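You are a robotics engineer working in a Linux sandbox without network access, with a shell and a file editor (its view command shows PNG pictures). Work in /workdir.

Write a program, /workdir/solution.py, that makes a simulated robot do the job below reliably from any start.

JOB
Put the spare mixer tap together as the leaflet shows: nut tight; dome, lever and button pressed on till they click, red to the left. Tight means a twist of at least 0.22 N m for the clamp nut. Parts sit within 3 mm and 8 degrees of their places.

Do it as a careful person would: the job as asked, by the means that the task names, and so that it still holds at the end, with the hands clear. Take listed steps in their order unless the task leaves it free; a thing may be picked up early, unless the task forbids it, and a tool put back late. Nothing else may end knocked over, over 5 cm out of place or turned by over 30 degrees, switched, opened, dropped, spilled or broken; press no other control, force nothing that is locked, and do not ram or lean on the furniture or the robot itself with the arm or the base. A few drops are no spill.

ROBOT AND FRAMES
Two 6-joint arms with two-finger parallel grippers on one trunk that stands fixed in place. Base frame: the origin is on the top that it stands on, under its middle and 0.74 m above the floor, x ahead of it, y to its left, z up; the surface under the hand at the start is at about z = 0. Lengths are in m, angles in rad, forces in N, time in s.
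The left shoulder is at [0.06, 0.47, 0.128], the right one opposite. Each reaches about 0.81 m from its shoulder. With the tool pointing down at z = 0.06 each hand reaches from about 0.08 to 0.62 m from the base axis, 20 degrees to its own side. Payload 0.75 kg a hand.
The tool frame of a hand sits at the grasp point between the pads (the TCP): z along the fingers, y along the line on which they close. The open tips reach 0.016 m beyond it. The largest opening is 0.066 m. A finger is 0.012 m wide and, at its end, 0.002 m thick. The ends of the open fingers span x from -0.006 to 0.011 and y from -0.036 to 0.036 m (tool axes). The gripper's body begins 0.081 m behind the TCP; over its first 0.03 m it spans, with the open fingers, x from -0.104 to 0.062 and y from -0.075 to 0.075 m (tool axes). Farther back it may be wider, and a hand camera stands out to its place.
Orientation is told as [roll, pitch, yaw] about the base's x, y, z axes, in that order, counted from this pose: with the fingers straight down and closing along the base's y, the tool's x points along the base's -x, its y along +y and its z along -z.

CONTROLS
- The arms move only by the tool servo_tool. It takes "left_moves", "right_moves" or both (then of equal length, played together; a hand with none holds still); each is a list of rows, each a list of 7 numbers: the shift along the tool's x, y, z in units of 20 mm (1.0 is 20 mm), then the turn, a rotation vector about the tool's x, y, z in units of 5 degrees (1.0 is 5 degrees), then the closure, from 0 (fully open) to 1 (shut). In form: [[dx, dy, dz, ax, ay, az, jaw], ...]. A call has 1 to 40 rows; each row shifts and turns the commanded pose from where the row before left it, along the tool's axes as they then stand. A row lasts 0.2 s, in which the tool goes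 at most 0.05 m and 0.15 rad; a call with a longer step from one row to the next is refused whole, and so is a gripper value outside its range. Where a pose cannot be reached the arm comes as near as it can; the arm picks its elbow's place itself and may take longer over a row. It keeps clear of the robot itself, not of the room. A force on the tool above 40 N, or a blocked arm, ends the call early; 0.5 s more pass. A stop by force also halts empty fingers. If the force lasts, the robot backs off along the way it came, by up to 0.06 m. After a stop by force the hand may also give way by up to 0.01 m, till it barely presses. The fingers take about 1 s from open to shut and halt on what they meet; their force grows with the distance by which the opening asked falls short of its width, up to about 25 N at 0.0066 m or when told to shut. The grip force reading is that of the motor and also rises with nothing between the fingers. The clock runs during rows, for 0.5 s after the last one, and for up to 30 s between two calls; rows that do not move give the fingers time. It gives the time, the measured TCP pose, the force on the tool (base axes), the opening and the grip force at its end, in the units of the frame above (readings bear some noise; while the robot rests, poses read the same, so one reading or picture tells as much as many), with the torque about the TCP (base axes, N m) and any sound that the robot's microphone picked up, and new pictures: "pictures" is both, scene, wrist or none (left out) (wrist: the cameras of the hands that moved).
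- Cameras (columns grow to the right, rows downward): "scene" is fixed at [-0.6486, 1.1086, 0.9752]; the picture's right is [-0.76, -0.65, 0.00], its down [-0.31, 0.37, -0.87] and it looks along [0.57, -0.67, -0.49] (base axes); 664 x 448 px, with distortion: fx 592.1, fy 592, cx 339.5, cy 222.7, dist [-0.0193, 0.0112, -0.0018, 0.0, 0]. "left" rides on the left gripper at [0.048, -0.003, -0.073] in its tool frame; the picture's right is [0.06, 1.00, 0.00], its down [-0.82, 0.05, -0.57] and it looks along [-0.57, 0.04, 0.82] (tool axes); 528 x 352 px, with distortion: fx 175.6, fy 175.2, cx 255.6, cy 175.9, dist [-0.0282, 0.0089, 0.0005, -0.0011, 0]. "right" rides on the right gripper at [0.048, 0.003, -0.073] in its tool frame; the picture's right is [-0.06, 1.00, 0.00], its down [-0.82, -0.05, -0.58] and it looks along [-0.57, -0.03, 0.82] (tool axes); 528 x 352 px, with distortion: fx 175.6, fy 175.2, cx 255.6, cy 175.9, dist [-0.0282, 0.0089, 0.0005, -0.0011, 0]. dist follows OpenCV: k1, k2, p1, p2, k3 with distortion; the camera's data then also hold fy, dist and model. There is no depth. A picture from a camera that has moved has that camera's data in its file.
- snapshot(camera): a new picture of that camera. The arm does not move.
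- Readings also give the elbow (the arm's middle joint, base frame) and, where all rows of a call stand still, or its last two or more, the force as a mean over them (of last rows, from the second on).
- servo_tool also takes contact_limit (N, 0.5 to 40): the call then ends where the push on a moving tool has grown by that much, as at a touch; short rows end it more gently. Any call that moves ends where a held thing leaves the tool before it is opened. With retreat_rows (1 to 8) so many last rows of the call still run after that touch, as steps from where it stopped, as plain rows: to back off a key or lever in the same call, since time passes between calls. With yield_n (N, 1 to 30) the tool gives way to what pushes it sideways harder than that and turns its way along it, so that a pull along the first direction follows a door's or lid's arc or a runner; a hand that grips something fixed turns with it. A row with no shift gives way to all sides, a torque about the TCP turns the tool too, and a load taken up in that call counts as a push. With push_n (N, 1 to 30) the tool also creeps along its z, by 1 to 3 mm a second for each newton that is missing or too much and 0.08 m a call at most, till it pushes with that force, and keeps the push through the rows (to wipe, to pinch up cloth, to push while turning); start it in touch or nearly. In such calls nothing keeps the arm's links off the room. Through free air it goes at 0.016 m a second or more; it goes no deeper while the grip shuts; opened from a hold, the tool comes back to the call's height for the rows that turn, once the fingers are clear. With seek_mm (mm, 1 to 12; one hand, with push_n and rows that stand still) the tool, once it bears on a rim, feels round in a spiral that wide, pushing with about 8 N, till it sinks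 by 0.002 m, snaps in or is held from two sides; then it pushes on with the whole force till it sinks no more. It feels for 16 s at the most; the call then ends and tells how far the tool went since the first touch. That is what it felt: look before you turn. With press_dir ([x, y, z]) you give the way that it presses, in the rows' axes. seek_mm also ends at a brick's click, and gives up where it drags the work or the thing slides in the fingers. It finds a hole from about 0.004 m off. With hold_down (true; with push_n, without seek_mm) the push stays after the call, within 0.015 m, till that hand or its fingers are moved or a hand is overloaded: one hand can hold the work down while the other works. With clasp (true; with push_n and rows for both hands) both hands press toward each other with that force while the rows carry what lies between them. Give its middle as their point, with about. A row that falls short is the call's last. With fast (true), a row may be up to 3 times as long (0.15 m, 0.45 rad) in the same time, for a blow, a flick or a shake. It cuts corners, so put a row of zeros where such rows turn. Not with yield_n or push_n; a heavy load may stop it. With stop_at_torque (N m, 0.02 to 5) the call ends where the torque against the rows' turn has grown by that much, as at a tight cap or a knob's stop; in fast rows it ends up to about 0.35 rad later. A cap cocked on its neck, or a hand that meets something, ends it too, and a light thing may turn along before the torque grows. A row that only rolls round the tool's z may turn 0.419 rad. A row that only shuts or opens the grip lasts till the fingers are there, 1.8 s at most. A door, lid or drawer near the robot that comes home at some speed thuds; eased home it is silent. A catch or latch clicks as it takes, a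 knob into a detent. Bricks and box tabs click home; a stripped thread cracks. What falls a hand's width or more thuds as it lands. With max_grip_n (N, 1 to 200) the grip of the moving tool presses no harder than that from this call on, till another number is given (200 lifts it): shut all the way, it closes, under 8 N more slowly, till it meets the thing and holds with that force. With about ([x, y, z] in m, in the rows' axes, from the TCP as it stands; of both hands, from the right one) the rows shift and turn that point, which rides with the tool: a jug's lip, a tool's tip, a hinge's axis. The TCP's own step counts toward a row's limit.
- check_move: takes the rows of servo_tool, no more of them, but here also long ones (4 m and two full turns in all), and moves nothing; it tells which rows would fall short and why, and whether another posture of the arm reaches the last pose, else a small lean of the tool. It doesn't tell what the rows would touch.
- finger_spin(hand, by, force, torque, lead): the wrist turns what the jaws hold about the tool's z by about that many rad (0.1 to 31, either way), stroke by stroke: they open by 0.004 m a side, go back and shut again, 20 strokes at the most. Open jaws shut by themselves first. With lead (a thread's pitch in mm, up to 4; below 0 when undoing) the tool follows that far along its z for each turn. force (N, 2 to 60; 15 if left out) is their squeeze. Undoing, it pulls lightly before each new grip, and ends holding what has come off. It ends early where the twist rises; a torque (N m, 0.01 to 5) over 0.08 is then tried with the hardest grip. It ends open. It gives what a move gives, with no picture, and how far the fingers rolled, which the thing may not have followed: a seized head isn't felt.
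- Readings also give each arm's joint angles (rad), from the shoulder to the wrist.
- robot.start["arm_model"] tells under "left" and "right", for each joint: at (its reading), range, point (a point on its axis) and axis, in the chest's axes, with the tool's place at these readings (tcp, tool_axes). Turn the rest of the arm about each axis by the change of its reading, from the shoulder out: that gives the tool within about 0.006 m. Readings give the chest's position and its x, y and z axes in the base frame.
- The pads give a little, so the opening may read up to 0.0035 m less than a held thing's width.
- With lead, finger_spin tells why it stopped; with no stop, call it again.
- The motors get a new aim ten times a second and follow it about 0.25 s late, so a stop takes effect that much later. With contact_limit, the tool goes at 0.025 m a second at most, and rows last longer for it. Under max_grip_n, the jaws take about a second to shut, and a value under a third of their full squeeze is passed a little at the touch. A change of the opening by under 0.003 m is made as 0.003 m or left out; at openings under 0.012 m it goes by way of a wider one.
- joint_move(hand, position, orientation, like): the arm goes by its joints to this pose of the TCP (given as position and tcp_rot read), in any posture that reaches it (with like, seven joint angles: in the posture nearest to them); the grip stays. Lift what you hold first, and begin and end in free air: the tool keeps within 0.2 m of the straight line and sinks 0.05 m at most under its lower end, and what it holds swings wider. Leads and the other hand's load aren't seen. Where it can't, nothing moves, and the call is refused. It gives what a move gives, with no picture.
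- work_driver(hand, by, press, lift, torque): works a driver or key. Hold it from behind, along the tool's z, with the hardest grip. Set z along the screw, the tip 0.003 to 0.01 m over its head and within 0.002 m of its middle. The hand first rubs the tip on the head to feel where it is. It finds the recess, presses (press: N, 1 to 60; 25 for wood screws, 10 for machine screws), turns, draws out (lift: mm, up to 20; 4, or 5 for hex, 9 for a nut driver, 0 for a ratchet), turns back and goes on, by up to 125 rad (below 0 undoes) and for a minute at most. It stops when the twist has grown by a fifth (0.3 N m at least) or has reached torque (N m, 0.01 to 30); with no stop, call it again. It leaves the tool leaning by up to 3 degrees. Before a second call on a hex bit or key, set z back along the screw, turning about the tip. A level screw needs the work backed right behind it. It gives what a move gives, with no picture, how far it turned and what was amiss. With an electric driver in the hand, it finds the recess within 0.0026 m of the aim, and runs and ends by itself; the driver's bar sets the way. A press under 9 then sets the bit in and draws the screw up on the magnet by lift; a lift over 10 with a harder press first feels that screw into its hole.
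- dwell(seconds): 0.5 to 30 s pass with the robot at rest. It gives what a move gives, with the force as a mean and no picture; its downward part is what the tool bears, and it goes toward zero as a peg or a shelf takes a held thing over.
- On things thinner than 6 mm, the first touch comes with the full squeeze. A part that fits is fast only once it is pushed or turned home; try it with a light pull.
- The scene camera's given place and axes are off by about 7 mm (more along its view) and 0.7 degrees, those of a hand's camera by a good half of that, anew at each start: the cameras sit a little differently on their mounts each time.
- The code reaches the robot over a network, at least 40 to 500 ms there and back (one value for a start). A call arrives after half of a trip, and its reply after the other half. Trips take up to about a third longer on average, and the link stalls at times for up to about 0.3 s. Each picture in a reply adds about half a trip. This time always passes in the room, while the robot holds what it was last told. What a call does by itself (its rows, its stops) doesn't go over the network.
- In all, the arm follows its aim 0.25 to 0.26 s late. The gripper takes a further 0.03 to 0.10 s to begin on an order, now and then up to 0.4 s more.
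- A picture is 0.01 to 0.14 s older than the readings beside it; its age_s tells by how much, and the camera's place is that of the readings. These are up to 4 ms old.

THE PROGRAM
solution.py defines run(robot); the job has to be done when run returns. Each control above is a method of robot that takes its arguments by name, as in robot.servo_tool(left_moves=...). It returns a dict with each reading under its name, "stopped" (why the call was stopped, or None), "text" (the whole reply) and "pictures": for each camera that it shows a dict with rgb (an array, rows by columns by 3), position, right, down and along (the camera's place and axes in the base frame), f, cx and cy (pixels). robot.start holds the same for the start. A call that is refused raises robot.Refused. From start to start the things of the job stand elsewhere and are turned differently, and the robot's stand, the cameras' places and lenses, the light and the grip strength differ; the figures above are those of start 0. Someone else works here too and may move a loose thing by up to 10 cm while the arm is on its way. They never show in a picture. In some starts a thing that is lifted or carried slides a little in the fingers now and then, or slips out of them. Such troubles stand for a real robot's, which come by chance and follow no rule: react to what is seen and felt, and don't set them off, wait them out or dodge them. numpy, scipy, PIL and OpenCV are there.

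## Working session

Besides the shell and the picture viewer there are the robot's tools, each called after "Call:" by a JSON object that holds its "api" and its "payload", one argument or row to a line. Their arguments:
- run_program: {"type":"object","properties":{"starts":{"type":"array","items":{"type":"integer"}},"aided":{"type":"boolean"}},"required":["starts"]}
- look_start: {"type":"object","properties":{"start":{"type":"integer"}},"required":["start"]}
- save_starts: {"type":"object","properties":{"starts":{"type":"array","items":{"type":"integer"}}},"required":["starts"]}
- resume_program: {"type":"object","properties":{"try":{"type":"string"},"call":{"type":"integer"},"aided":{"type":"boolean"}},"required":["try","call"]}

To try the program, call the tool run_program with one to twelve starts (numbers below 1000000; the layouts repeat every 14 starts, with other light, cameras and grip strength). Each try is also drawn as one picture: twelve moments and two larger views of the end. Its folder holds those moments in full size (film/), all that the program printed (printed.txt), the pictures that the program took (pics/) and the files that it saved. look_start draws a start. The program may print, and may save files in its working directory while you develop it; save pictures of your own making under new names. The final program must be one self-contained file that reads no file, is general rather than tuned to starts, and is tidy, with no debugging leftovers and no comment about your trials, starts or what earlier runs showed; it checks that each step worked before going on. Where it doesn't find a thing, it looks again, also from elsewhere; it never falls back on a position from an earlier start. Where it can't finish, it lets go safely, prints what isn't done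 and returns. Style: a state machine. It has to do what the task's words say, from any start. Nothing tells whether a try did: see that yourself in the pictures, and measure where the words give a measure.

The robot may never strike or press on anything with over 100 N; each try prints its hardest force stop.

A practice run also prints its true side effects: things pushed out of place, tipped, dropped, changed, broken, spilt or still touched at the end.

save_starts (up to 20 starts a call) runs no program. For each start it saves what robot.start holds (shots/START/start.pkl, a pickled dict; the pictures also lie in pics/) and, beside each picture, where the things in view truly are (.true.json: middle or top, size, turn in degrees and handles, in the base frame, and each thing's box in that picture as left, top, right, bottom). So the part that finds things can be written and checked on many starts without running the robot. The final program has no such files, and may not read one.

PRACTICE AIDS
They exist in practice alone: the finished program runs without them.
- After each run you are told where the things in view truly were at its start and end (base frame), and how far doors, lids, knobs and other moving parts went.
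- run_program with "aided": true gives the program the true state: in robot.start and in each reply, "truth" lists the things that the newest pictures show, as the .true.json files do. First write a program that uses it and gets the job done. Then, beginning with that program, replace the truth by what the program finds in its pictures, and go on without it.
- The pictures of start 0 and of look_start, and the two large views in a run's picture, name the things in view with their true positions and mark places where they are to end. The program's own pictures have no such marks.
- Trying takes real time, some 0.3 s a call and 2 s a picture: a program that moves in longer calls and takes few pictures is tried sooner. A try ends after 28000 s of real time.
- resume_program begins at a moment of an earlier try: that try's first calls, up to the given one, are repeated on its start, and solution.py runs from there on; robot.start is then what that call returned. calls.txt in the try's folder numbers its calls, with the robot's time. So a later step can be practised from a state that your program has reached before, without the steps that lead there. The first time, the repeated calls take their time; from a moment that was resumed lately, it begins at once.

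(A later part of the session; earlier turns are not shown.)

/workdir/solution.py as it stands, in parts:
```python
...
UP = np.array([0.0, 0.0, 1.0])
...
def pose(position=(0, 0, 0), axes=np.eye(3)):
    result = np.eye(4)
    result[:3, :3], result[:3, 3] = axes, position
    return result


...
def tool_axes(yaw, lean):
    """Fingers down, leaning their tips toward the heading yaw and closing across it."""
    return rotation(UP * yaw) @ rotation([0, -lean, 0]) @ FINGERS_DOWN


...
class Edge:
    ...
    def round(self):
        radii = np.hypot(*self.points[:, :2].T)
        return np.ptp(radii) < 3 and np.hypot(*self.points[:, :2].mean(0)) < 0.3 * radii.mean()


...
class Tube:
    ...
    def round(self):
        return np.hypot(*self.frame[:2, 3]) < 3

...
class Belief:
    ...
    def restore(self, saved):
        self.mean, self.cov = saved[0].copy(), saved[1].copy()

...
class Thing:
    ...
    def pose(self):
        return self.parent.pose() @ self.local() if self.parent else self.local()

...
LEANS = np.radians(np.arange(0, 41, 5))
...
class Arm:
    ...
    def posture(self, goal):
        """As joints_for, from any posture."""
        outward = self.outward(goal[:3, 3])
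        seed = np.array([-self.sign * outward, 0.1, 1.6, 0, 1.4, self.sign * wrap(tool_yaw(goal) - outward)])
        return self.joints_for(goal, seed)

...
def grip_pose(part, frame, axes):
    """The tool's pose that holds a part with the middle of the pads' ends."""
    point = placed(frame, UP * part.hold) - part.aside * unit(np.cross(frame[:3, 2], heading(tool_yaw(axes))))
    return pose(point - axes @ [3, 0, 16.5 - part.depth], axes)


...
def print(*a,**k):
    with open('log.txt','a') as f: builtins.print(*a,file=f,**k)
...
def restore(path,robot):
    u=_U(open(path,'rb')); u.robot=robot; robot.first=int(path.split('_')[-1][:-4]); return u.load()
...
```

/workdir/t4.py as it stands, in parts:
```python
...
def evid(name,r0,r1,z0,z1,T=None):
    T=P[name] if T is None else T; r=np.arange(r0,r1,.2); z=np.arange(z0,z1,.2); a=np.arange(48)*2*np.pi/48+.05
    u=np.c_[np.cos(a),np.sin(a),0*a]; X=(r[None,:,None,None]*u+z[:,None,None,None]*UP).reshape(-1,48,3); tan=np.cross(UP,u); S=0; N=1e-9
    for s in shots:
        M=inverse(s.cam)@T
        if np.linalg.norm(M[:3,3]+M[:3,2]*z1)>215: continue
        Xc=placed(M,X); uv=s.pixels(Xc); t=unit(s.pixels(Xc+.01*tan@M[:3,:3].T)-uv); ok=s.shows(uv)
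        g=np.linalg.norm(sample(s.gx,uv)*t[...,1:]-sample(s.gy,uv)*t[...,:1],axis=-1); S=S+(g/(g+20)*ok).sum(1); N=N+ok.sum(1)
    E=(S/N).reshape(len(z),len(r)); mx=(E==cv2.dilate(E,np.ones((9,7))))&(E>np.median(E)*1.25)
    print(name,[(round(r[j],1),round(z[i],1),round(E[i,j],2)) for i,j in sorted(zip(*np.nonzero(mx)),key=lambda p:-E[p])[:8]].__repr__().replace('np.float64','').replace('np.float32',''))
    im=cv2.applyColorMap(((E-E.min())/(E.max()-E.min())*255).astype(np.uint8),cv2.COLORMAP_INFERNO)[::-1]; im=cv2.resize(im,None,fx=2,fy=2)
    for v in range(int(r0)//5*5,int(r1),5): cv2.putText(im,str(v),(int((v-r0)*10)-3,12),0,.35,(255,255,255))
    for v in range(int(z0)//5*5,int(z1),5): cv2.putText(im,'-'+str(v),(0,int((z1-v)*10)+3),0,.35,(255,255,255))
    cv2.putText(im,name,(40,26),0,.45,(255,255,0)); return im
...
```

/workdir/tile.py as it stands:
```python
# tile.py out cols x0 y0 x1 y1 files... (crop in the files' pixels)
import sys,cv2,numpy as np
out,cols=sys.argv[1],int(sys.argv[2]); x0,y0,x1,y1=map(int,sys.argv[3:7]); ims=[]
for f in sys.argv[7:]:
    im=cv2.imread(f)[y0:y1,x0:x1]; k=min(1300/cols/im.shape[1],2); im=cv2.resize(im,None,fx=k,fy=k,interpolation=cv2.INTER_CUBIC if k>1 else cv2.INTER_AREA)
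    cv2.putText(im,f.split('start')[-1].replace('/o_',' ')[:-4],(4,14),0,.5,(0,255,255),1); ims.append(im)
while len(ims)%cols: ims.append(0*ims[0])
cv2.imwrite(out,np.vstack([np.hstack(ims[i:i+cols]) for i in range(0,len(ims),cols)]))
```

View /workdir/v/a.jpg

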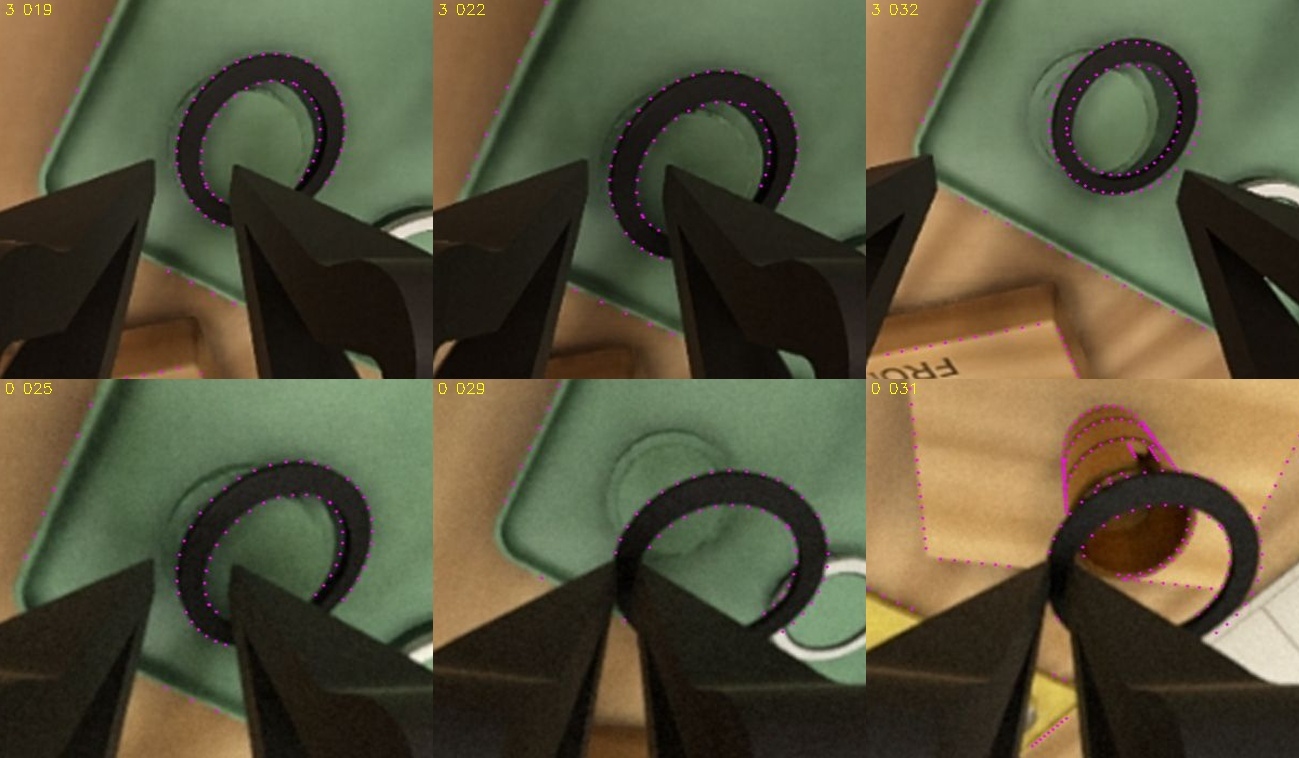

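```bash
cd /workdir && awk '$1>=29 && $1<=70' runs/058_start5/log.txt | cut -c1-150 | sed 's/ | body err.*//; s/lean.*//' ; grep -A14 "swivel spout FIND" runs/058_start5/log.txt | cut -c1-150 | head -24
```

```text
29 t=66 look l yellow:0.9 body:0.79 seal:0.84 ON [  2.2  -1.2 137. ] y-52.3 t0.7 | seal err [1.  0.7 2.1] y87 true z135 tilt1
29 t=66 == base seal SET
31 t=70 look l yellow:0.9 body:0.86 seal:0.84 ON [ -0.1   0.  120.4] y-52.1 t0.1 | seal err [1.6 0.5 0.4] y87 true z120 tilt0
32 t=71    step z114.3 e[0.5 -0.4 -1.6] lead -3.2 op 4.9 F[25 6] 
33 t=72 look l yellow:0.91 body:0.85 seal:0.84 ON [  0.3   0.2 114. ] y-52.6 t0.2 | seal err [1.1 0.6 1.1] y88 true z113 tilt0
34 t=74    step z111.1 e[0.1 0.7 -2.8] lead -6.3 op 4.9 F[28 5] 
35 t=75 look l yellow:0.93 body:0.9 seal:0.78 ON [  0.7   0.3 111.3] y-52.0 t0.2 | seal err [1.5 0.7 0.3] y87 true z111 tilt0
36 t=77    step z109.8 e[1.3 0.3 2.0] lead -4.3 op 4.9 F[26 5] 
37 t=78    step z107.6 e[-0.6 -0.3 0.8] lead -3.5 op 4.9 F[7 -1] 
38 t=80 grip (14,) -> 14.0
41 t=84 look l yellow:0.98 body:0.81 seal:0.8 ON [ -0.3   0.8 107.9] y-52.4 t0.7 | seal err [1.3 1.  0.9] y88 true z107 tilt0
41 t=84 == base seal FASTEN
43 t=89 look l yellow:0.93 body:0.78 seal:0.68 ON [ -0.5   0.8 107.8] y-52.4 t1.0 | seal err [1.2 1.2 0.9] y88 true z107 tilt0
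45 t=92 look l yellow:0.9 body:0.8 seal:0.57 ON [ -0.5   0.8 107.9] y-52.4 t1.1 | seal err [1.2 1.1 0.9] y88 true z107 tilt0
46 t=94    step z119.5 e[0.1 0.1 1.6] lead -0.8 op 46.2 F[-17 -8] 
47 t=96    step z115.7 e[0.9 1.2 1.9] lead 1.1 op 46.2 F[2 -1] 
48 t=98    step z111.9 e[0.3 -0.1 8.2] lead 9.4 op 46.2 F[-26 -8] 
49 t=100    step z108.4 e[0.8 0.0 0.5] lead 9.9 op 46.2 F[18 12] 
50 t=102    step z107.8 e[0.7 0.1 11.5] lead 21.5 op 46.2 F[-4 9] 
51 t=104    step z107.2 e[0.9 -0.1 3.3] lead 24.9 op 46.2 F[-20 3] 
52 t=106 == base seal CHECK
54 t=108 look l yellow:0.95 body:0.78 seal:0.8 ON [ -0.1  -0.3 104.8] y-52.4 t3.1 | seal err [2.1 0.  3.7] y88 true z101 tilt5
54 t=108 == base seal FASTEN
56 t=112 look l yellow:0.95 body:0.81 seal:0.82 ON [ -0.1  -0.2 104.7] y-52.4 t3.1 | seal err [ 2.1 -0.   3.7] y88 true z101 tilt5
58 t=115 look l yellow:0.9 body:0.81 seal:0.87 ON [ -0.1  -0.3 104.8] y-52.4 t3.0 | seal err [ 2.1 -0.   3.7] y88 true z101 tilt5
59 t=117    step z113.1 e[0.3 -0.6 -3.9] lead -2.4 op 45.8 F[-13 -7] 
60 t=118    step z109.5 e[0.7 -1.0 -3.4] lead -5.8 op 45.8 F[28 5] 
61 t=121    step z107.4 e[-0.8 1.3 9.9] lead 4.1 op 45.8 F[-21 -8] 
62 t=122    step z107.2 e[0.1 1.7 3.8] lead 8.0 op 45.8 F[-2 1] 
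63 t=124    step z107.2 e[0.1 1.5 4.0] lead 11.9 op 45.8 F[-28 -6] 
64 t=126    step z107.1 e[-0.1 1.2 3.9] lead 15.9 op 45.8 F[17 17] 
65 t=127    step z107.0 e[0.0 1.2 3.9] lead 19.9 op 45.8 F[-17 4] 
66 t=129    step z106.8 e[0.2 1.1 3.8] lead 23.8 op 45.8 F[-2 13] 
67 t=131 == base seal CHECK
69 t=134 look l yellow:0.95 body:0.84 seal:0.88 ON [  0.3  -0.3 104.7] y-52.4 t2.4 | seal err [2.  0.1 3.6] y88 true z101 tilt4
69 t=134 == base seal FASTEN
```

```bash
cd /workdir && grep -E "seal CHECK" -A1 runs/058_start5/log.txt | grep look | cut -c1-130 | sed 's/.*ON//' | awk 'NR%2==1' | cut -c1-90; grep -n "==" runs/058_start5/log.txt | grep -v seal | sed 's/^[0-9]*://; s/t=[0-9]* == //' | tr '\n' ';' | cut -c1-900; echo; awk '$1>=500 && $1<=524' runs/058_start5/log.txt | cut -c1-150 | sed 's/ | body err.*//; s/lean.*//' | head -12
```

```text
 [ -0.1  -0.3 104.8] y-52.4 t3.1 | seal err [2.1 0.  3.7] y88 true z101 tilt5 | b
 [-0.2 -0.1 99.1] y-52.4 t4.4 | seal err [ 1.1 -0.   3. ] y87 true z96 tilt5 | b
 [-0.1 -0.5 91.9] y-52.4 t2.6 | seal err [1.8 1.5 3. ] y87 true z89 tilt2 | body
 [ 0.3 -0.4 87.7] y-52.4 t7.2 | seal err [1.4 0.7 3.9] y87 true z84 t
 [-0.4 -0.1 66.4] y-52.4 t3.0 | seal err [1.9 1.6 1.5] y87 true z65 tilt1 | bod
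 [ 0.  -0.2 62.3] y-52.4 t1.6 | seal err [2.1 1.4 1.4] y87 true z61 tilt0 | body
 [ 0.3 -0.1 49.5] y-52.4 t1.0 | seal err [1.3 0.6 4.6] y87 true z45 tilt5 | body
 [ 0.2 -0.  45.4] y-52.4 t1.1 | seal err [1.1 1.8 2.5] y87 true z43 tilt2 | body
 [ 0.1  0.1 41.1] y-52.4 t2.9 | seal err [1.1 0.6 4.2] y88 true z37 tilt5 | body
 [ 0.2  0.  40.2] y-52.4 t0.9 | seal err [1.3 0.5 3.3] y88 true z37 tilt4 | bod
 [-0.  -0.1 38.8] y-52.4 t1.4 | seal err [2.1 1.3 2.9] y88 true z36 tilt3 | bod
 [-0.1 -0.6 35. ] y-52.4 t0.1 | seal err [1.8 1.5 4.1] y88 true z31 t
526 chrome plinth FIND;531 chrome plinth PICK;545 chrome plinth CARRY;547 chrome plinth SET;551 chrome plinth RECOVER;551 chrome plinth CARRY;553 chrome plinth SET;555 chrome plinth RECOVER;568 chrome plinth FIND;570 chrome plinth PICK;585 chrome plinth CARRY;587 chrome plinth SET;611 chrome plinth FASTEN;611 chrome plinth CHECK;613 lower bearing ring FIND;616 lower bearing ring PICK;629 lower bearing ring CARRY;631 lower bearing ring SET;634 lower bearing ring RECOVER;637 lower bearing ring FIND;640 lower bearing ring PICK;654 lower bearing ring CARRY;656 lower bearing ring SET;675 lower bearing ring FASTEN;694 lower bearing ring CHECK;696 lower bearing ring FASTEN;717 lower bearing ring CHECK;719 lower bearing ring FASTEN;737 lower bearing ring CHECK;739 lower bearing ring FASTEN;758 lower bearing ring CHECK;760 lower bearing ring RECOVER;762 lower bearing ring FASTEN;779 lower bearing

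501 t=941 look l yellow:0.94 body:0.69 seal:1.0 ON [ 0.2 -0.5 34. ] y-52.4 t0.3 | seal err [2.1 1.6 3.1] y88 true z31 tilt4
502 t=943    step z116.0 e[-0.0 -0.3 -1.0] lead -0.0 op 45.8 F[14 1] 
503 t=945    step z112.2 e[-0.2 -0.3 -0.9] lead -1.0 op 45.8 F[9 0] 
504 t=947    step z101.0 e[-0.3 1.5 0.8] lead -0.1 op 45.8 F[-12 -6] 
505 t=950    step z88.8 e[-0.5 -0.1 -0.3] lead -0.4 op 45.8 F[-7 -5] 
506 t=952    step z76.3 e[-0.8 -0.6 -0.5] lead -1.0 op 45.8 F[0 -2] 
507 t=955    step z67.2 e[1.2 0.4 3.0] lead 2.1 op 45.8 F[17 4] 
508 t=956    step z64.2 e[-1.3 0.9 0.9] lead 3.0 op 45.8 F[-4 -2] 
509 t=959    step z54.7 e[0.3 0.1 2.5] lead 5.4 op 45.8 F[-20 -4] 
510 t=960    step z52.4 e[0.4 0.1 1.8] lead 7.3 op 45.8 F[-8 -1] 
511 t=963    step z38.5 e[1.4 0.1 -1.9] lead 5.4 op 45.8 F[6 0] 
512 t=964    step z36.7 e[-0.4 -0.2 1.6] lead 7.0 op 45.8 F[-10 -3] 
```

```bash
cd /workdir && awk '$1>=29 && $1<=99' runs/058_start11/log.txt | cut -c1-150 | sed 's/ | body err.*//; s/roll.*//' | grep -v "look l" | sed 's/t=[0-9]* *//; s/step //; s/op 4[0-9.]* //' | tr '\n' ';' | cut -c1-2600; echo; grep -E "seal CHECK" -A1 runs/058_start11/log.txt | grep look | sed 's/.*ON//' | cut -c1-90
```

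```text
29 == base seal CARRY;31 == base seal SET;34 z111.1 e[0.2 -0.1 -5.1] lead -3.5 F[29 6] lean 12 ;36 z119.2 e[-0.2 0.2 4.9] lead 0.5 F[7 2] lean 13 ;38 z111.3 e[-0.1 0.6 3.0] lead 3.5 F[7 2] lean 13 ;39 z107.5 e[0.1 0.7 0.2] lead 3.7 F[-10 -4] lean 13 ;40 grip (14,) -> 14.6;43 == base seal FASTEN;46 look r green:0.9 body:0.85 seal:0.71 ON [  0.3  -0.7 107.6] y-72.3 t0.5 | seal err [ 3.  -2.1  1. ] y83 true z107 tilt1;48 look r green:0.98 body:0.86 seal:0.7 ON [  0.3  -0.7 107.7] y-72.3 t0.3 | seal err [ 2.9 -2.   1. ] y83 true z107 tilt1;49 z116.1 e[0.2 0.6 -1.8] lead -2.0 F[23 6] lean 5 ;50 z114.7 e[-0.9 0.4 0.7] lead -1.4 F[-15 -7] lean 5 ;51 z110.6 e[1.4 0.3 8.0] lead 6.6 F[23 12] lean 6 ;52 z110.6 e[1.3 0.2 4.0] lead 10.5 F[25 13] lean 6 ;53 z108.8 e[-1.3 -0.3 2.1] lead 12.5 F[-7 2] lean 5 ;54 z106.8 e[-1.4 0.0 2.0] lead 14.5 F[11 14] lean 5 ;55 z106.5 e[-1.2 0.1 3.7] lead 18.2 F[-27 2] lean 5 ;56 z105.3 e[-0.8 0.1 2.8] lead 21.0 F[-27 6] lean 5 ;57 z102.2 e[3.3 0.0 1.0] lead 22.0 F[-11 5] lean 6 ;58 z95.9 e[2.6 0.2 5.7] lead 27.5 F[-8 9] lean 6 ;59 == base seal CHECK;61 look r green:0.9 body:0.83 seal:0.81 ON [ 0.1 -0.  92. ] y-72.3 t8.9 | seal err [ 3.3 -2.3  5.3] y82 true z87 tilt6;61 == base seal FASTEN;63 look r green:1.0 yellow:0.93 body:0.79 seal:0.77 ON [ 0.1 -0.  92.1] y-72.3 t7.7 | seal err [ 2.7 -1.9  5.4] y82 true z87 tilt6;65 look r green:1.0 yellow:0.95 body:0.82 seal:0.79 ON [ 0.  -0.  92.3] y-72.3 t7.3 | seal err [ 2.6 -1.8  5.6] y82 true z87 tilt6;66 z119.2 e[-0.9 -0.1 1.9] lead 1.2 F[-18 -8] lean 10 ;67 z113.6 e[-0.5 1.2 0.2] lead 1.4 F[-9 -3] lean 10 ;68 z104.2 e[1.0 0.3 2.6] lead 4.0 F[5 1] lean 10 ;69 z98.7 e[-0.3 0.4 -1.5] lead 2.5 F[-7 -2] lean 10 ;70 z95.6 e[0.6 0.3 9.0] lead 11.4 F[4 7] lean 10 ;71 z95.4 e[0.7 0.3 3.8] lead 15.1 F[8 12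] lean 10 ;72 z93.2 e[0.6 0.5 1.8] lead 16.9 F[-11 4] lean 10 ;73 z85.1 e[0.5 0.5 3.9] lead 20.7 F[-14 5] lean 10 ;74 z81.4 e[0.6 0.5 0.3] lead 21.0 F[-4 8] lean 10 ;75 z75.8 e[0.5 0.8 6.4] lead 27.3 F[18 19] lean 10 ;76 == base seal CHECK;78 look r green:1.0 yellow:0.93 body:0.79 seal:0.89 ON [ 0.   0.3 72.6] y-72.3 t2.4 | seal err [ 2.2 -1.9  6. ] y82 true z67 tilt10;78 == base seal FASTEN;80 look r green:0.9 body:0.81 seal:0.82 ON [ 0.1 -0.3 71.5] y-72.3 t1.4 | seal err [ 3.2 -1.8  4.8] y82 true z67 tilt10;82 look r green:0.97 body:0.76 seal:0.93 ON [ 0.1 -0.4 71.3] y-72.3 t1.5 | seal err [ 3.3 -1.9  4.7] y82 true z67 tilt10;83 z112.6 e[0.1 0.4 -4.8] lead 1.4 F[-16 -6] lean 5 ;84 z114.3 e[0.2 -0.0 0.9] lead 2.3 F[-18 -7] lean 5 ;85 z97.4 e[-0.3 1.1 -4.9] lead -2.5 F[20 4] lean 5 ;86 z86.5 e[0.4

 [ 0.1 -0.  92. ] y-72.3 t8.9 | seal err [ 3.3 -2.3  5.3] y82 true z87 tilt6 | body err [ 
 [ 0.   0.3 72.6] y-72.3 t2.4 | seal err [ 2.2 -1.9  6. ] y82 true z67 tilt10 | body err [
 [ 0.2  0.1 33.9] y-72.3 t0.1 | seal err [ 3.  -3.6  2.3] y82 true z32 tilt2 | body err [ 
```

```bash
cd /workdir && cat > lg.sh <<'E'
#!/bin/bash
# lg.sh run from to : compact log
awk -v a=$2 -v b=$3 '{ if ($1+0>0 || $1=="0") n=$1 } n>=a && n<=b' runs/$1/log.txt | sed 's/ | body err.*//; s/ t=[0-9]* */ /; s/step //; s/green:/g/; s/yellow:/y/; s/  */ /g; s/; the commanded.*//; s/ | *$//' | cut -c1-${4:-150}
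E
chmod +x lg.sh; grep -E "^[a-z]" runs/058_start5/log.txt | cut -c1-90 | uniq -c; ./lg.sh 058_start5 538 556; ./lg.sh 058_start5 625 634
```

```text
      5 base seal, check: it does not sit as it should
      2 chrome plinth, set: the tap body is not seen where it should be
      1 lower bearing ring, set: stopped in row 6 (left hand): the held thing left the tool; the c
      8 lower bearing ring, check: it does not sit as it should
538 z17.5 e[0.0 -0.3 -0.2] lead -1.1 op 66.1 F[-3 -2] lean 0 roll -7 
539 z9.2 e[-1.5 0.8 0.4] lead -0.7 op 66.1 F[2 0] lean 0 roll -7 
540 z9.3 e[-0.1 0.6 0.6] lead -0.1 op 66.1 F[-5 0] lean 0 roll -7 
541 look r y0.97 body:0.77 plinth:0.86 | plinth err [1.5 1. 0.2] y87 true z4 tilt0
542 grip (0, 200) -> 54.9
544 z49.0 e[0.4 -0.1 -0.2] lead -3.6 op 54.9 F[7 -2] lean 0 roll -7 
545 look r y0.88 body:0.87 plinth:0.94 | plinth err [1.8 1.3 0.9] y87 true z49 tilt0
545 == chrome plinth CARRY
547 look r g0.78 y0.88 body:0.65 plinth:0.89 ON [ 0.5 1.9 134.7] y12.8 t0.1 | plinth err [0.4 2.5 0.8] y87 true z134 tilt1
547 == chrome plinth SET
549 look r g0.76 y0.93 body:0.58 plinth:0.89 ON [ 0.2 1.3 122.4] y12.7 t0.3 | plinth err [0.1 1.7 0.5] y86 true z122 tilt1
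550 z115.7 e[-0.4 0.2 -0.4] lead 0.0 op 54.9 F[5 0] lean 1 roll 0 
551 look r g0.76 y0.93 body:0.51 plinth:0.89 ON [ -0.3 -0.3 115.5] y12.7 t0.2 | plinth err [-0.2 2.1 0.6] y86 true z115 tilt1
chrome plinth, set: the tap body is not seen where it should be
551 == chrome plinth RECOVER
551 == chrome plinth CARRY
553 look r g0.76 y0.82 body:0.57 plinth:0.87 ON [ 0.2 1.4 133.5] y12.6 t0.3 | plinth err [0.4 1.4 0.6] y86 true z133 tilt1
553 == chrome plinth SET
555 look r g0.82 y0.93 body:0.55 plinth:0.87 ON [ -0.1 1.4 121.6] y12.6 t0.3 | plinth err [0.1 2.3 0.7] y86 true z121 tilt1
chrome plinth, set: the tap body is not seen where it should be
555 == chrome plinth RECOVER
625 look l g0.74 ring:0.99 | ring err [-4.1 4.3 0. ] y88 true z12 tilt0
626 grip (0, 15) -> 50.8
628 z55.7 e[0.3 -0.0 0.3] lead 0.9 op 50.8 F[3 -1] lean 5 roll 6 
629 look l g0.81 ring:0.69 | ring err [-4.5 4.6 0.3] y88 true z57 tilt0
629 == lower bearing ring CARRY
631 look l y0.92 body:0.73 ring:0.84 ON [ -0.6 -1.7 144.6] y-39.5 t0.2 | ring err [-0.5 2.2 1.6] y88 true z143 tilt1
631 == lower bearing ring SET
633 look l y0.91 body:0.69 ring:0.84 ON [ 0.3 -1.6 122.8] y-39.3 t0.5 | ring err [-0.6 2.2 0.8] y89 true z122 tilt1
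 >> 634 servo_tool ['stopped in row 6 (left hand): the held thing left the tool
lower bearing ring, set: stopped in row 6 (left hand): the held thing left the tool
634 == lower bearing ring RECOVER
```

```bash
cd /workdir && ./lg.sh 058_start5 634 640; ./lg.sh 058_start5 668 676; ls runs/058_start11/o_3[67]* runs/058_start11/o_43* | tr '\n' ' '; python3 tile.py v/a.jpg 3 300 60 800 480 runs/058_start5/o_{551,633,675}.jpg runs/058_start11/o_{375,377,433}.jpg
```

```text
634 == lower bearing ring RECOVER
635 grip (66,) -> 66.10000000000001
637 == lower bearing ring FIND
640 look r g0.8 y0.97 body:0.49 |
640 search [(1.23, 340, 194, 0), (0.47, 253, 182, 0), (0.44, 848, -91, 0)]
640 == lower bearing ring PICK
668 z64.2 e[-0.1 -0.2 -3.4] lead 3.5 op 52.2 F[3 0] lean 6 roll 0 
669 z52.9 e[0.1 0.2 0.6] lead 4.1 op 52.2 F[17 3] lean 6 roll 0 
670 z47.2 e[0.9 0.1 6.3] lead 10.6 op 52.2 F[21 7] lean 7 roll 0 
671 z47.2 e[-0.1 -0.1 4.0] lead 14.6 op 52.2 F[-16 -0] lean 6 roll 0 
672 grip (66,) -> 66.10000000000001
675 look l y0.95 body:0.72 ring:0.85 ON [-0.1 0.4 49.5] y-24.3 t0.2 | ring err [0.1 2.4 3.5] y106 true z46 tilt1
675 == lower bearing ring FASTEN
runs/058_start11/o_360.jpg runs/058_start11/o_362.jpg runs/058_start11/o_364.jpg runs/058_start11/o_366.jpg runs/058_start11/o_373.jpg runs/058_start11/o_375.jpg runs/058_start11/o_377.jpg runs/058_start11/o_431.jpg runs/058_start11/o_433.jpg runs/058_start11/o_437.jpg runs/058_start11/o_439.jpg 
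```

View /workdir/v/a.jpg

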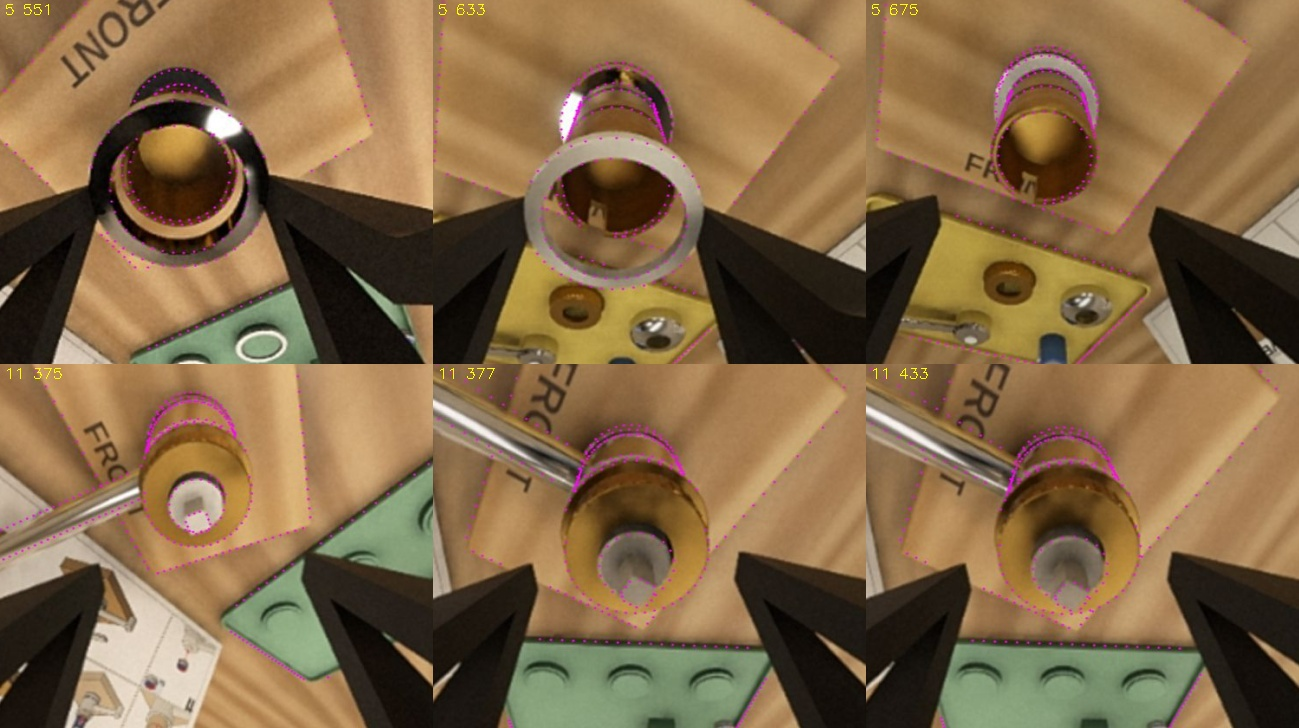

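```bash
cd /workdir && ./lg.sh 058_start11 203 247 | grep -v "^2[12][0-9] z"; echo; ./lg.sh 058_start11 289 296;  ./lg.sh 058_start11 308 342 | sed 's/lean.*//' | tr '\n' ';'; 
```

```text
203 look l g0.76 spout:0.74 | spout err [ 1.7 -2. -0.8] y2 true z47 tilt0
203 == swivel spout CARRY
206 look l body:0.77 spout:0.76 ON [ 0.8 -1.7 133.9] y1.1 t0.4 | spout err [ 2.9 -0.7 1.2] y3 true z133 tilt0
206 == swivel spout SET
208 look l body:0.71 spout:0.74 ON [ 0. -1.3 119.8] y0.2 t0.4 | spout err [ 2.9 -1.4 1.1] y3 true z119 tilt0
209 z110.2 e[-0.6 0.4 -6.1] lead -8.0 op 52.4 F[-10 -9] lean 30 roll -57 
210 look l y0.69 body:0.77 spout:0.75 ON [ 1.1 0.7 110. ] y0.3 t0.6 | spout err [ 3.4 -0.5 1.3] y3 true z109 tilt0
212 look l y0.59 body:0.74 spout:0.72 ON [ -0.3 0.3 114.2] y-0.4 t0.1 | spout err [ 3.9 -2. 0.5] y4 true z114 tilt0
227 grip (66.5,) -> 66.0
230 look l y0.84 body:0.68 spout:0.75 ON [ 0.3 0. 51.6] y-3.1 t2.4 | spout err [ 3.6 -1.5 4.9] y1 true z47 tilt2
230 == swivel spout FASTEN
233 look r g0.97 body:0.74 spout:0.68 ON [ 6.5 -0.9 51.9] y-0.8 t8.8 | spout err [6.4 3.9 5.2] y3 true z47 tilt2
235 look r y1.0 body:0.67 spout:0.72 ON [ 5.9 -5. 53.4] y-5.4 t9.3 | spout err [9.9 1.7 6.7] y-1 true z47 tilt2
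236 z88.0 e[-0.1 0.1 -2.8] lead -1.2 op 66.0 F[5 -1] lean 0 roll -34 
237 z86.1 e[-0.8 -1.0 2.3] lead 1.1 op 66.0 F[-19 -7] lean 0 roll -34 
238 z81.9 e[0.4 0.1 -1.8] lead -0.7 op 66.0 F[22 4] lean 0 roll -34 
239 z84.1 e[-0.3 0.1 0.3] lead -0.4 op 66.0 F[17 3] lean 0 roll -34 
240 grip (0,) -> 52.400000000000006
241 z85.0 e[-0.3 -0.1 1.2] lead 0.9 op 52.4 F[-27 -4] lean 0 roll -31 
242 grip (66.0,) -> 65.4
245 look r g0.97 body:0.75 spout:0.53 ON [ 0.1 -0.9 52.7] y-2.5 t0.3 | spout err [ 3.5 -2.2 6. ] y-1 true z47 tilt2
245 == swivel spout CHECK
247 look r g0.97 body:0.7 spout:0.48 ON [ 0.2 -1. 52.8] y-2.5 t0.4 | spout err [ 3.6 -2.4 6.1] y-1 true z47 tilt2
247 == upper bearing ring FIND

289 look r y1.0 body:0.61 |
289 search [(0.92, 424, -313, -164), (0.46, 321, -306, -126)]
289 == cartridge PICK
291 look r y1.0 body:0.7 cartridge:0.84 | cartridge err [ 4.4 -1.9 0. ] y-75 true z4 tilt0
293 look r y0.88 body:0.73 cartridge:0.8 | cartridge err [ 4. -0.8 -0. ] y-75 true z4 tilt0
293 key 0.63
296 look r y1.0 cartridge:0.79 | cartridge err [ 4.5 -1.9 -0. ] y14 true z4 tilt0
308 look r g0.96 body:0.62 cartridge:0.79 ON [ -1. -1.6 135.3] y0.4 t0.7 | cartridge err [ 2.6 -0.2 -1.4] y-1 true z137 tilt0;308 == cartridge SET;310 look r g0.96 body:0.59 cartridge:0.79 ON [ 0.9 -1.2 121.4] y0.2 t0.2 | cartridge err [ 2.7 0.7 -1.2] y-1 true z123 tilt0;311 z114.5 e[-0.5 -0.5 -1.9] lead -2.5 op 8.1 F[18 7] ;312 look r g0.98 body:0.58 cartridge:0.76 ON [ -1.1 -0.6 113.9] y-0.1 t0.3 | cartridge err [ 2.2 0.1 -1.7] y-1 true z116 tilt0;313 z113.3 e[0.5 -0.7 -1.1] lead -3.9 op 8.1 F[18 5] ;314 look r g0.98 body:0.56 cartridge:0.8 ON [ 0.3 -0.8 112.9] y-0.1 t0.0 | cartridge err [ 2.7 0.3 -0.7] y-1 true z114 tilt0;315 z112.5 e[-0.1 0.4 -0.9] lead -4.8 op 8.1 F[7 -1] ;316 z107.5 e[0.1 -0.9 -0.9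] lead -5.7 op 8.1 F[23 7] ;317 z101.8 e[0.2 1.0 6.3] lead 0.5 op 8.1 F[-4 -4] ;318 z98.0 e[0.3 0.8 0.3] lead 0.8 op 8.1 F[9 2] ;319 z86.3 e[0.1 0.6 0.2] lead 1.0 op 8.1 F[10 1] ;320 z82.9 e[0.4 0.6 0.5] lead 1.5 op 8.1 F[14 2] ;321 grip (21.9,) -> 22.0;324 look r g0.86 body:0.64 cartridge:0.88 ON [ 0.1 0.3 83.1] y0.2 t0.5 | cartridge err [ 2.8 -0.7 -0.5] y0 true z84 tilt1;324 == cartridge FASTEN;326 look r g0.97 body:0.62 cartridge:0.86 ON [ 0.3 0.2 83.1] y0.2 t0.7 | cartridge err [ 2.8 -0.5 -0.6] y0 true z84 tilt1;328 look r g0.86 body:0.62 cartridge:0.83 ON [ 0.4 0.1 82.9] y0.2 t0.8 | cartridge err [ 2.9 -0.4 -0.7] y0 true z84 tilt1;329 z151.6 e[-0.1 0.0 -1.8] lead -1.1 op 17.4 F[21 8] ;330 z147.2 e[0.3 -0.6 -2.2] lead -3.2 op 17.4 F[8 0] ;331 z138.4 e[-1.1 1.3 3.2] lead -0.2 op 17.4 F[22 6] ;332 z135.3 e[-0.1 0.4 0.9] lead 0.7 op 17.4 F[1 0] ;333 z133.7 e[0.4 0.4 10.4] lead 11.0 op 17.4 F[4 7] ;334 z130.9 e[0.9 0.3 1.2] lead 12.2 op 17.4 F[9 8] ;335 z130.9 e[0.1 0.4 12.0] lead 24.1 op 17.4 F[-7 9] ;336 z124.2 e[0.6 0.3 -2.7] lead 21.3 op 17.4 F[-6 5] ;337 z124.2 e[0.9 0.4 12.0] lead 33.2 op 17.4 F[6 19] ;338 z124.2 e[1.2 0.3 4.0] lead 37.1 op 17.4 F[-16 12] ; >> 339 servo_tool ['stopped in row 4 (right hand): the force on the tool passed its limit at 40 N (the readings are from after the stop);339 z124.2 e[1.3 0.5 4.0] lead 7.2 op 17.4 F[6 4] ;340 == cartridge CHECK;342 look r g0.96 body:0.64 cartridge:0.75 ON [ 0.6 -0.4 72.1] y0.2 t0.6 | cartridge err [ 2.6 -1.7 -1.5] y0 true z74 tilt0;342 == clamp nut FIND;
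```

```bash
cd /workdir && ./lg.sh 058_start11 366 410 | sed 's/ | nut err/ |/' | tr '\n' ';'; echo; ./lg.sh 058_start11 468 478 | tr '\n' ';'; grep -E "^[a-z]" runs/058_start11/log.txt | cut -c1-90 | tail -5
```

```text
366 look r g0.98 body:0.56 nut:0.88 ON [ -0.1 0.1 115.6] y-62.0 t0.4 | [ 3. -0.2 -0.9] y94 true z117 tilt1;367 z109.0 e[0.4 0.1 -4.4] lead -2.0 op 48.0 F[23 4] lean 9 roll -1 ;368 z105.1 e[0.9 0.1 4.7] lead 2.7 op 48.0 F[16 4] lean 10 roll -0 ;369 z100.9 e[0.1 0.7 -0.2] lead 2.5 op 48.0 F[1 -1] lean 10 roll -1 ;370 grip (62,) -> 62.0;373 look r g0.96 body:0.61 nut:0.91 ON [ 0. 0.4 101.4] y-61.9 t1.9 | [ 2.1 -0.7 -0.2] y94 true z102 tilt0;373 == clamp nut FASTEN;375 look r g0.97 body:0.65 nut:0.89 ON [ 0.1 0.5 101.3] y-61.9 t2.2 | [ 1.9 -0.8 -0.3] y94 true z102 tilt0;377 look r g0.83 body:0.54 nut:0.78 ON [ 0. 0.4 101.2] y-61.9 t2.7 | [ 2. -0.8 -0.3] y94 true z102 tilt0;clamp nut, fasten: the tap body is not seen where it should be;377 == clamp nut RECOVER;378 grip (80.0,) -> 66.0;379 == clamp nut FASTEN;381 look r g0.96 body:0.65 nut:0.93 ON [ 0. 0.4 101.2] y-61.9 t2.9 | [ 2.1 -0.8 -0.4] y94 true z102 tilt0;383 look r g0.91 body:0.58 nut:0.77 ON [ -0.4 0.5 102. ] y-61.9 t2.1 | [ 2. -1.1 0.4] y94 true z102 tilt0;384 z115.7 e[-0.7 -0.0 2.7] lead 2.7 op 66.0 F[18 4] lean 5 roll 51 ;385 z111.3 e[-0.6 -0.3 5.2] lead 7.9 op 66.0 F[-24 -7] lean 5 roll 51 ;386 z103.6 e[0.6 -0.4 -2.5] lead 5.5 op 66.0 F[-3 -2] lean 5 roll 51 ;387 z108.7 e[-0.4 1.0 2.7] lead 8.1 op 66.0 F[-11 -3] lean 5 roll 51 ;388 z104.3 e[-0.2 -0.5 -1.8] lead 6.4 op 66.0 F[4 1] lean 5 roll 51 ;389 grip (0,) -> 48.0;390 z104.6 e[0.7 1.1 -1.1] lead 7.9 op 48.0 F[-19 0] lean 5 roll -51 0.06;391 grip (66.0,) -> 66.0;394 look r g0.96 body:0.63 nut:0.95 ON [ 0.5 0.6 100.9] y-164.7 t0.2 | [ 2.2 -1.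 -0.7] y93 true z102 tilt0;396 look r g0.9 body:0.56 nut:0.81 ON [ 0.3 0.1 101.7] y-164.7 t1.2 | [ 2.6 -1.4 0.1] y93 true z102 tilt0;397 z114.2 e[-2.2 0.4 1.5] lead 4.0 op 66.0 F[-17 -7] lean 5 roll 51 ;398 z107.1 e[1.2 0.2 1.4] lead 5.4 op 66.0 F[-20 -7] lean 5 roll 51 ;399 z105.4 e[-0.1 -0.5 -0.3] lead 5.1 op 66.0 F[-20 -7] lean 5 roll 51 ;400 grip (0,) -> 47.7;401 z104.7 e[0.2 1.1 -0.6] lead 5.0 op 47.7 F[-2 0] lean 5 roll -51 0.01;402 grip (66.0,) -> 65.69999999999999;405 look r g0.97 body:0.65 nut:0.93 ON [ 0.5 0.5 100.5] y92.3 t0.3 | [ 2.2 -1. -0. ] y94 true z101 tilt0;407 look r g0.8 body:0.57 nut:0.73 ON [ 0.6 0.5 100.4] y92.3 t0.4 | [ 2.2 -1. -0.1] y94 true z101 tilt0;408 z113.8 e[-1.5 1.6 1.4] lead 5.5 op 65.7 F[-11 -5] lean 5 roll 51 ;409 z104.3 e[-0.2 -1.1 -1.1] lead 4.4 op 65.7 F[-13 -6] lean 5 roll 51 ;410 z109.8 e[0.9 -1.8 4.4] lead 8.8 op 65.7 F[-24 -7] lean 5 roll 52 ;
469 look r g0.99 body:0.62 nut:0.86 ON [ 0.4 0.4 98.8] y40.7 t0.2 | nut err [ 2.9 -0.3 0.2] y100 true z99 tilt0;471 look r g0.94 body:0.59 nut:0.89 ON [-0.1 0.7 99.8] y40.7 t0.5 | nut err [ 2.5 -0.9 1.3] y100 true z99 tilt0;472 z116.7 e[-0.5 -0.0 6.0] lead 5.8 op 66.0 F[-15 -6] lean 5 roll 74 ;473 z108.1 e[1.1 -0.3 4.4] lead 10.2 op 66.0 F[-13 -2] lean 5 roll 74 ;474 z98.1 e[0.1 -0.5 -5.6] lead 4.7 op 66.0 F[-2 -2] lean 5 roll 74 ;475 z101.9 e[-0.1 -0.4 -1.8] lead 3.0 op 66.0 F[24 5] lean 5 roll 74 ;476 z102.1 e[-0.1 0.0 -1.6] lead 1.4 op 66.0 F[2 -2] lean 5 roll 74 ;477 grip (0,) -> 52.1;clamp nut, fasten: the fingers do not hold it;477 == clamp nut RECOVER;478 grip (66.1,) -> 66.0;clamp nut, fasten: a place is out of the right hand's reach
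clamp nut, fasten: a place is out of the right hand's reach
clamp nut, fasten: a place is out of the right hand's reach
clamp nut, fasten: a place is out of the right hand's reach
clamp nut, fasten: a place is out of the right hand's reach
```

```bash
cd /workdir && ./lg.sh 058_start11 478 490 | tr '\n' ';'; echo; ./lg.sh 058_start11 188 202 | grep -E "look|search"; python3 tile.py v/a.jpg 2 0 0 1056 600 runs/058_start11/o_{190,194,230,245}.jpg
```

```text
478 grip (66.1,) -> 66.0;479 == clamp nut FASTEN;481 look r g0.95 body:0.64 nut:0.89 ON [ 0.5 0.4 98.9] y40.7 t2.1 | nut err [ 2.9 -0.4 0.4] y105 true z99 tilt0;483 look r g0.86 body:0.58 nut:0.81 ON [ -0.1 0.6 100.3] y40.7 t1.2 | nut err [ 2.5 -1. 1.7] y105 true z99 tilt0;484 z110.9 e[0.5 0.8 0.1] lead 3.5 op 66.0 F[-16 -6] lean 5 roll 74 ;485 z103.1 e[0.1 0.7 -0.7] lead 2.8 op 66.0 F[23 6] lean 5 roll 74 ;486 grip (0,) -> 48.0;487 z102.0 e[-0.9 1.5 -1.2] lead 2.1 op 48.0 F[5 -0] lean 5 roll -74 0.04;488 grip (66.0,) -> 66.0;
188 look l g1.0 body:0.79 |
188 search [(1.08, 433, 281, -82), (0.5, 352, 189, -102), (0.44, 394, 4, -32)]
190 look l g0.97 spout:0.84 | spout err [ 2.7 -2.8 0. ] y-0 true z4 tilt0
192 look l g0.9 spout:0.72 | spout err [ 2.7 -2.9 -0. ] y-0 true z4 tilt0
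194 look l g0.9 spout:0.7 | spout err [ 2.6 -3. -0.1] y-0 true z4 tilt0
199 look l spout:0.71 | spout err [ 2.6 -2.9 -0.1] y-0 true z4 tilt0
```

View /workdir/v/a.jpg

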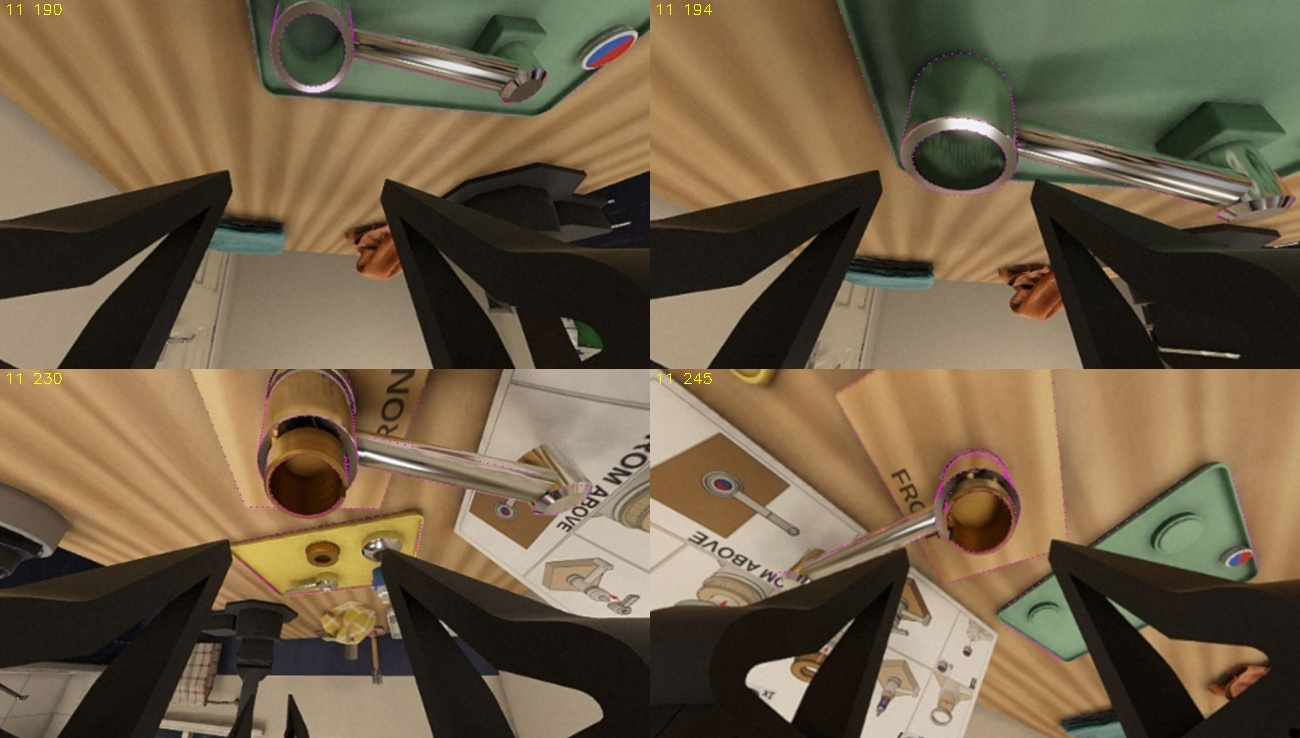

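```bash
cd /workdir && ./lg.sh 058_start11 488 500 | tr '\n' ';'; cat > t5.py <<'E'
from solution import *
import solution
class R: pass
r=R(); r.__class__=type('L',(),{})
j=restore('runs/058_start11/ck_479.pkl',r); h=j.hand; part=j.part
outward=h.outward(j.tap.pose()[:3,3])
for lean in LEANS[:4]:
  for rise in (0,14,18):
    q=[h.posture(grip_pose(part,j.tap.pose()@pose(UP*(99+rise)),tool_axes(outward+a,lean))) for a in (-2.4,-1.3,-.9,0,.9,1.3,2.4)]
    print(round(np.degrees(lean)),rise,[None if x is None else round(x[2],2) for x in q])
E
python3 t5.py | sed 's/np.float64//g'
```

```text
488 grip (66.0,) -> 66.0;491 look r g0.97 body:0.63 nut:0.95 ON [ 0.4 0.5 98.3] y-108.2 t0.3 | nut err [ 2.5 -0.7 -0.2] y105 true z99 tilt0;clamp nut, fasten: a place is out of the right hand's reach;491 == clamp nut RECOVER;492 grip (80.0,) -> 66.0;493 == clamp nut FASTEN;495 look r g0.96 body:0.63 nut:0.98 ON [ 0.5 0.5 98.3] y-108.2 t0.4 | nut err [ 2.4 -0.7 -0.3] y105 true z99 tilt0;clamp nut, fasten: a place is out of the right hand's reach;495 == clamp nut RECOVER;496 grip (80.0,) -> 66.0;497 == clamp nut FASTEN;499 look r g0.97 body:0.64 nut:0.93 ON [ 0.5 0.5 98.3] y-108.2 t0.5 | nut err [ 2.3 -0.7 -0.3] y105 true z99 tilt0;clamp nut, fasten: a place is out of the right hand's reach;499 == clamp nut RECOVER;500 grip (80.0,) -> 66.0;0 0 [(0.62), (0.58), (0.56), (0.53), (0.55), (0.57), (0.62)]
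0 14 [(0.54), (0.48), (0.46), (0.42), (0.45), (0.47), (0.54)]
0 18 [(0.52), (0.45), None, None, None, (0.44), (0.51)]
5 0 [None, (0.65), (0.72), (0.79), (0.72), (0.65), None]
5 14 [None, (0.58), (0.66), (0.73), (0.65), (0.57), None]
5 18 [None, (0.55), (0.64), (0.71), (0.63), (0.54), None]
10 0 [None, (0.71), (0.85), (0.97), (0.85), (0.71), None]
10 14 [None, (0.65), (0.8), (0.92), (0.79), (0.65), None]
10 18 [None, (0.63), (0.78), (0.91), (0.78), (0.62), None]
15 0 [None, (0.77), (0.95), (1.11), (0.95), (0.77), None]
15 14 [None, (0.71), (0.91), (1.08), (0.91), (0.71), None]
15 18 [None, (0.69), (0.9), (1.07), (0.89), (0.69), None]
```

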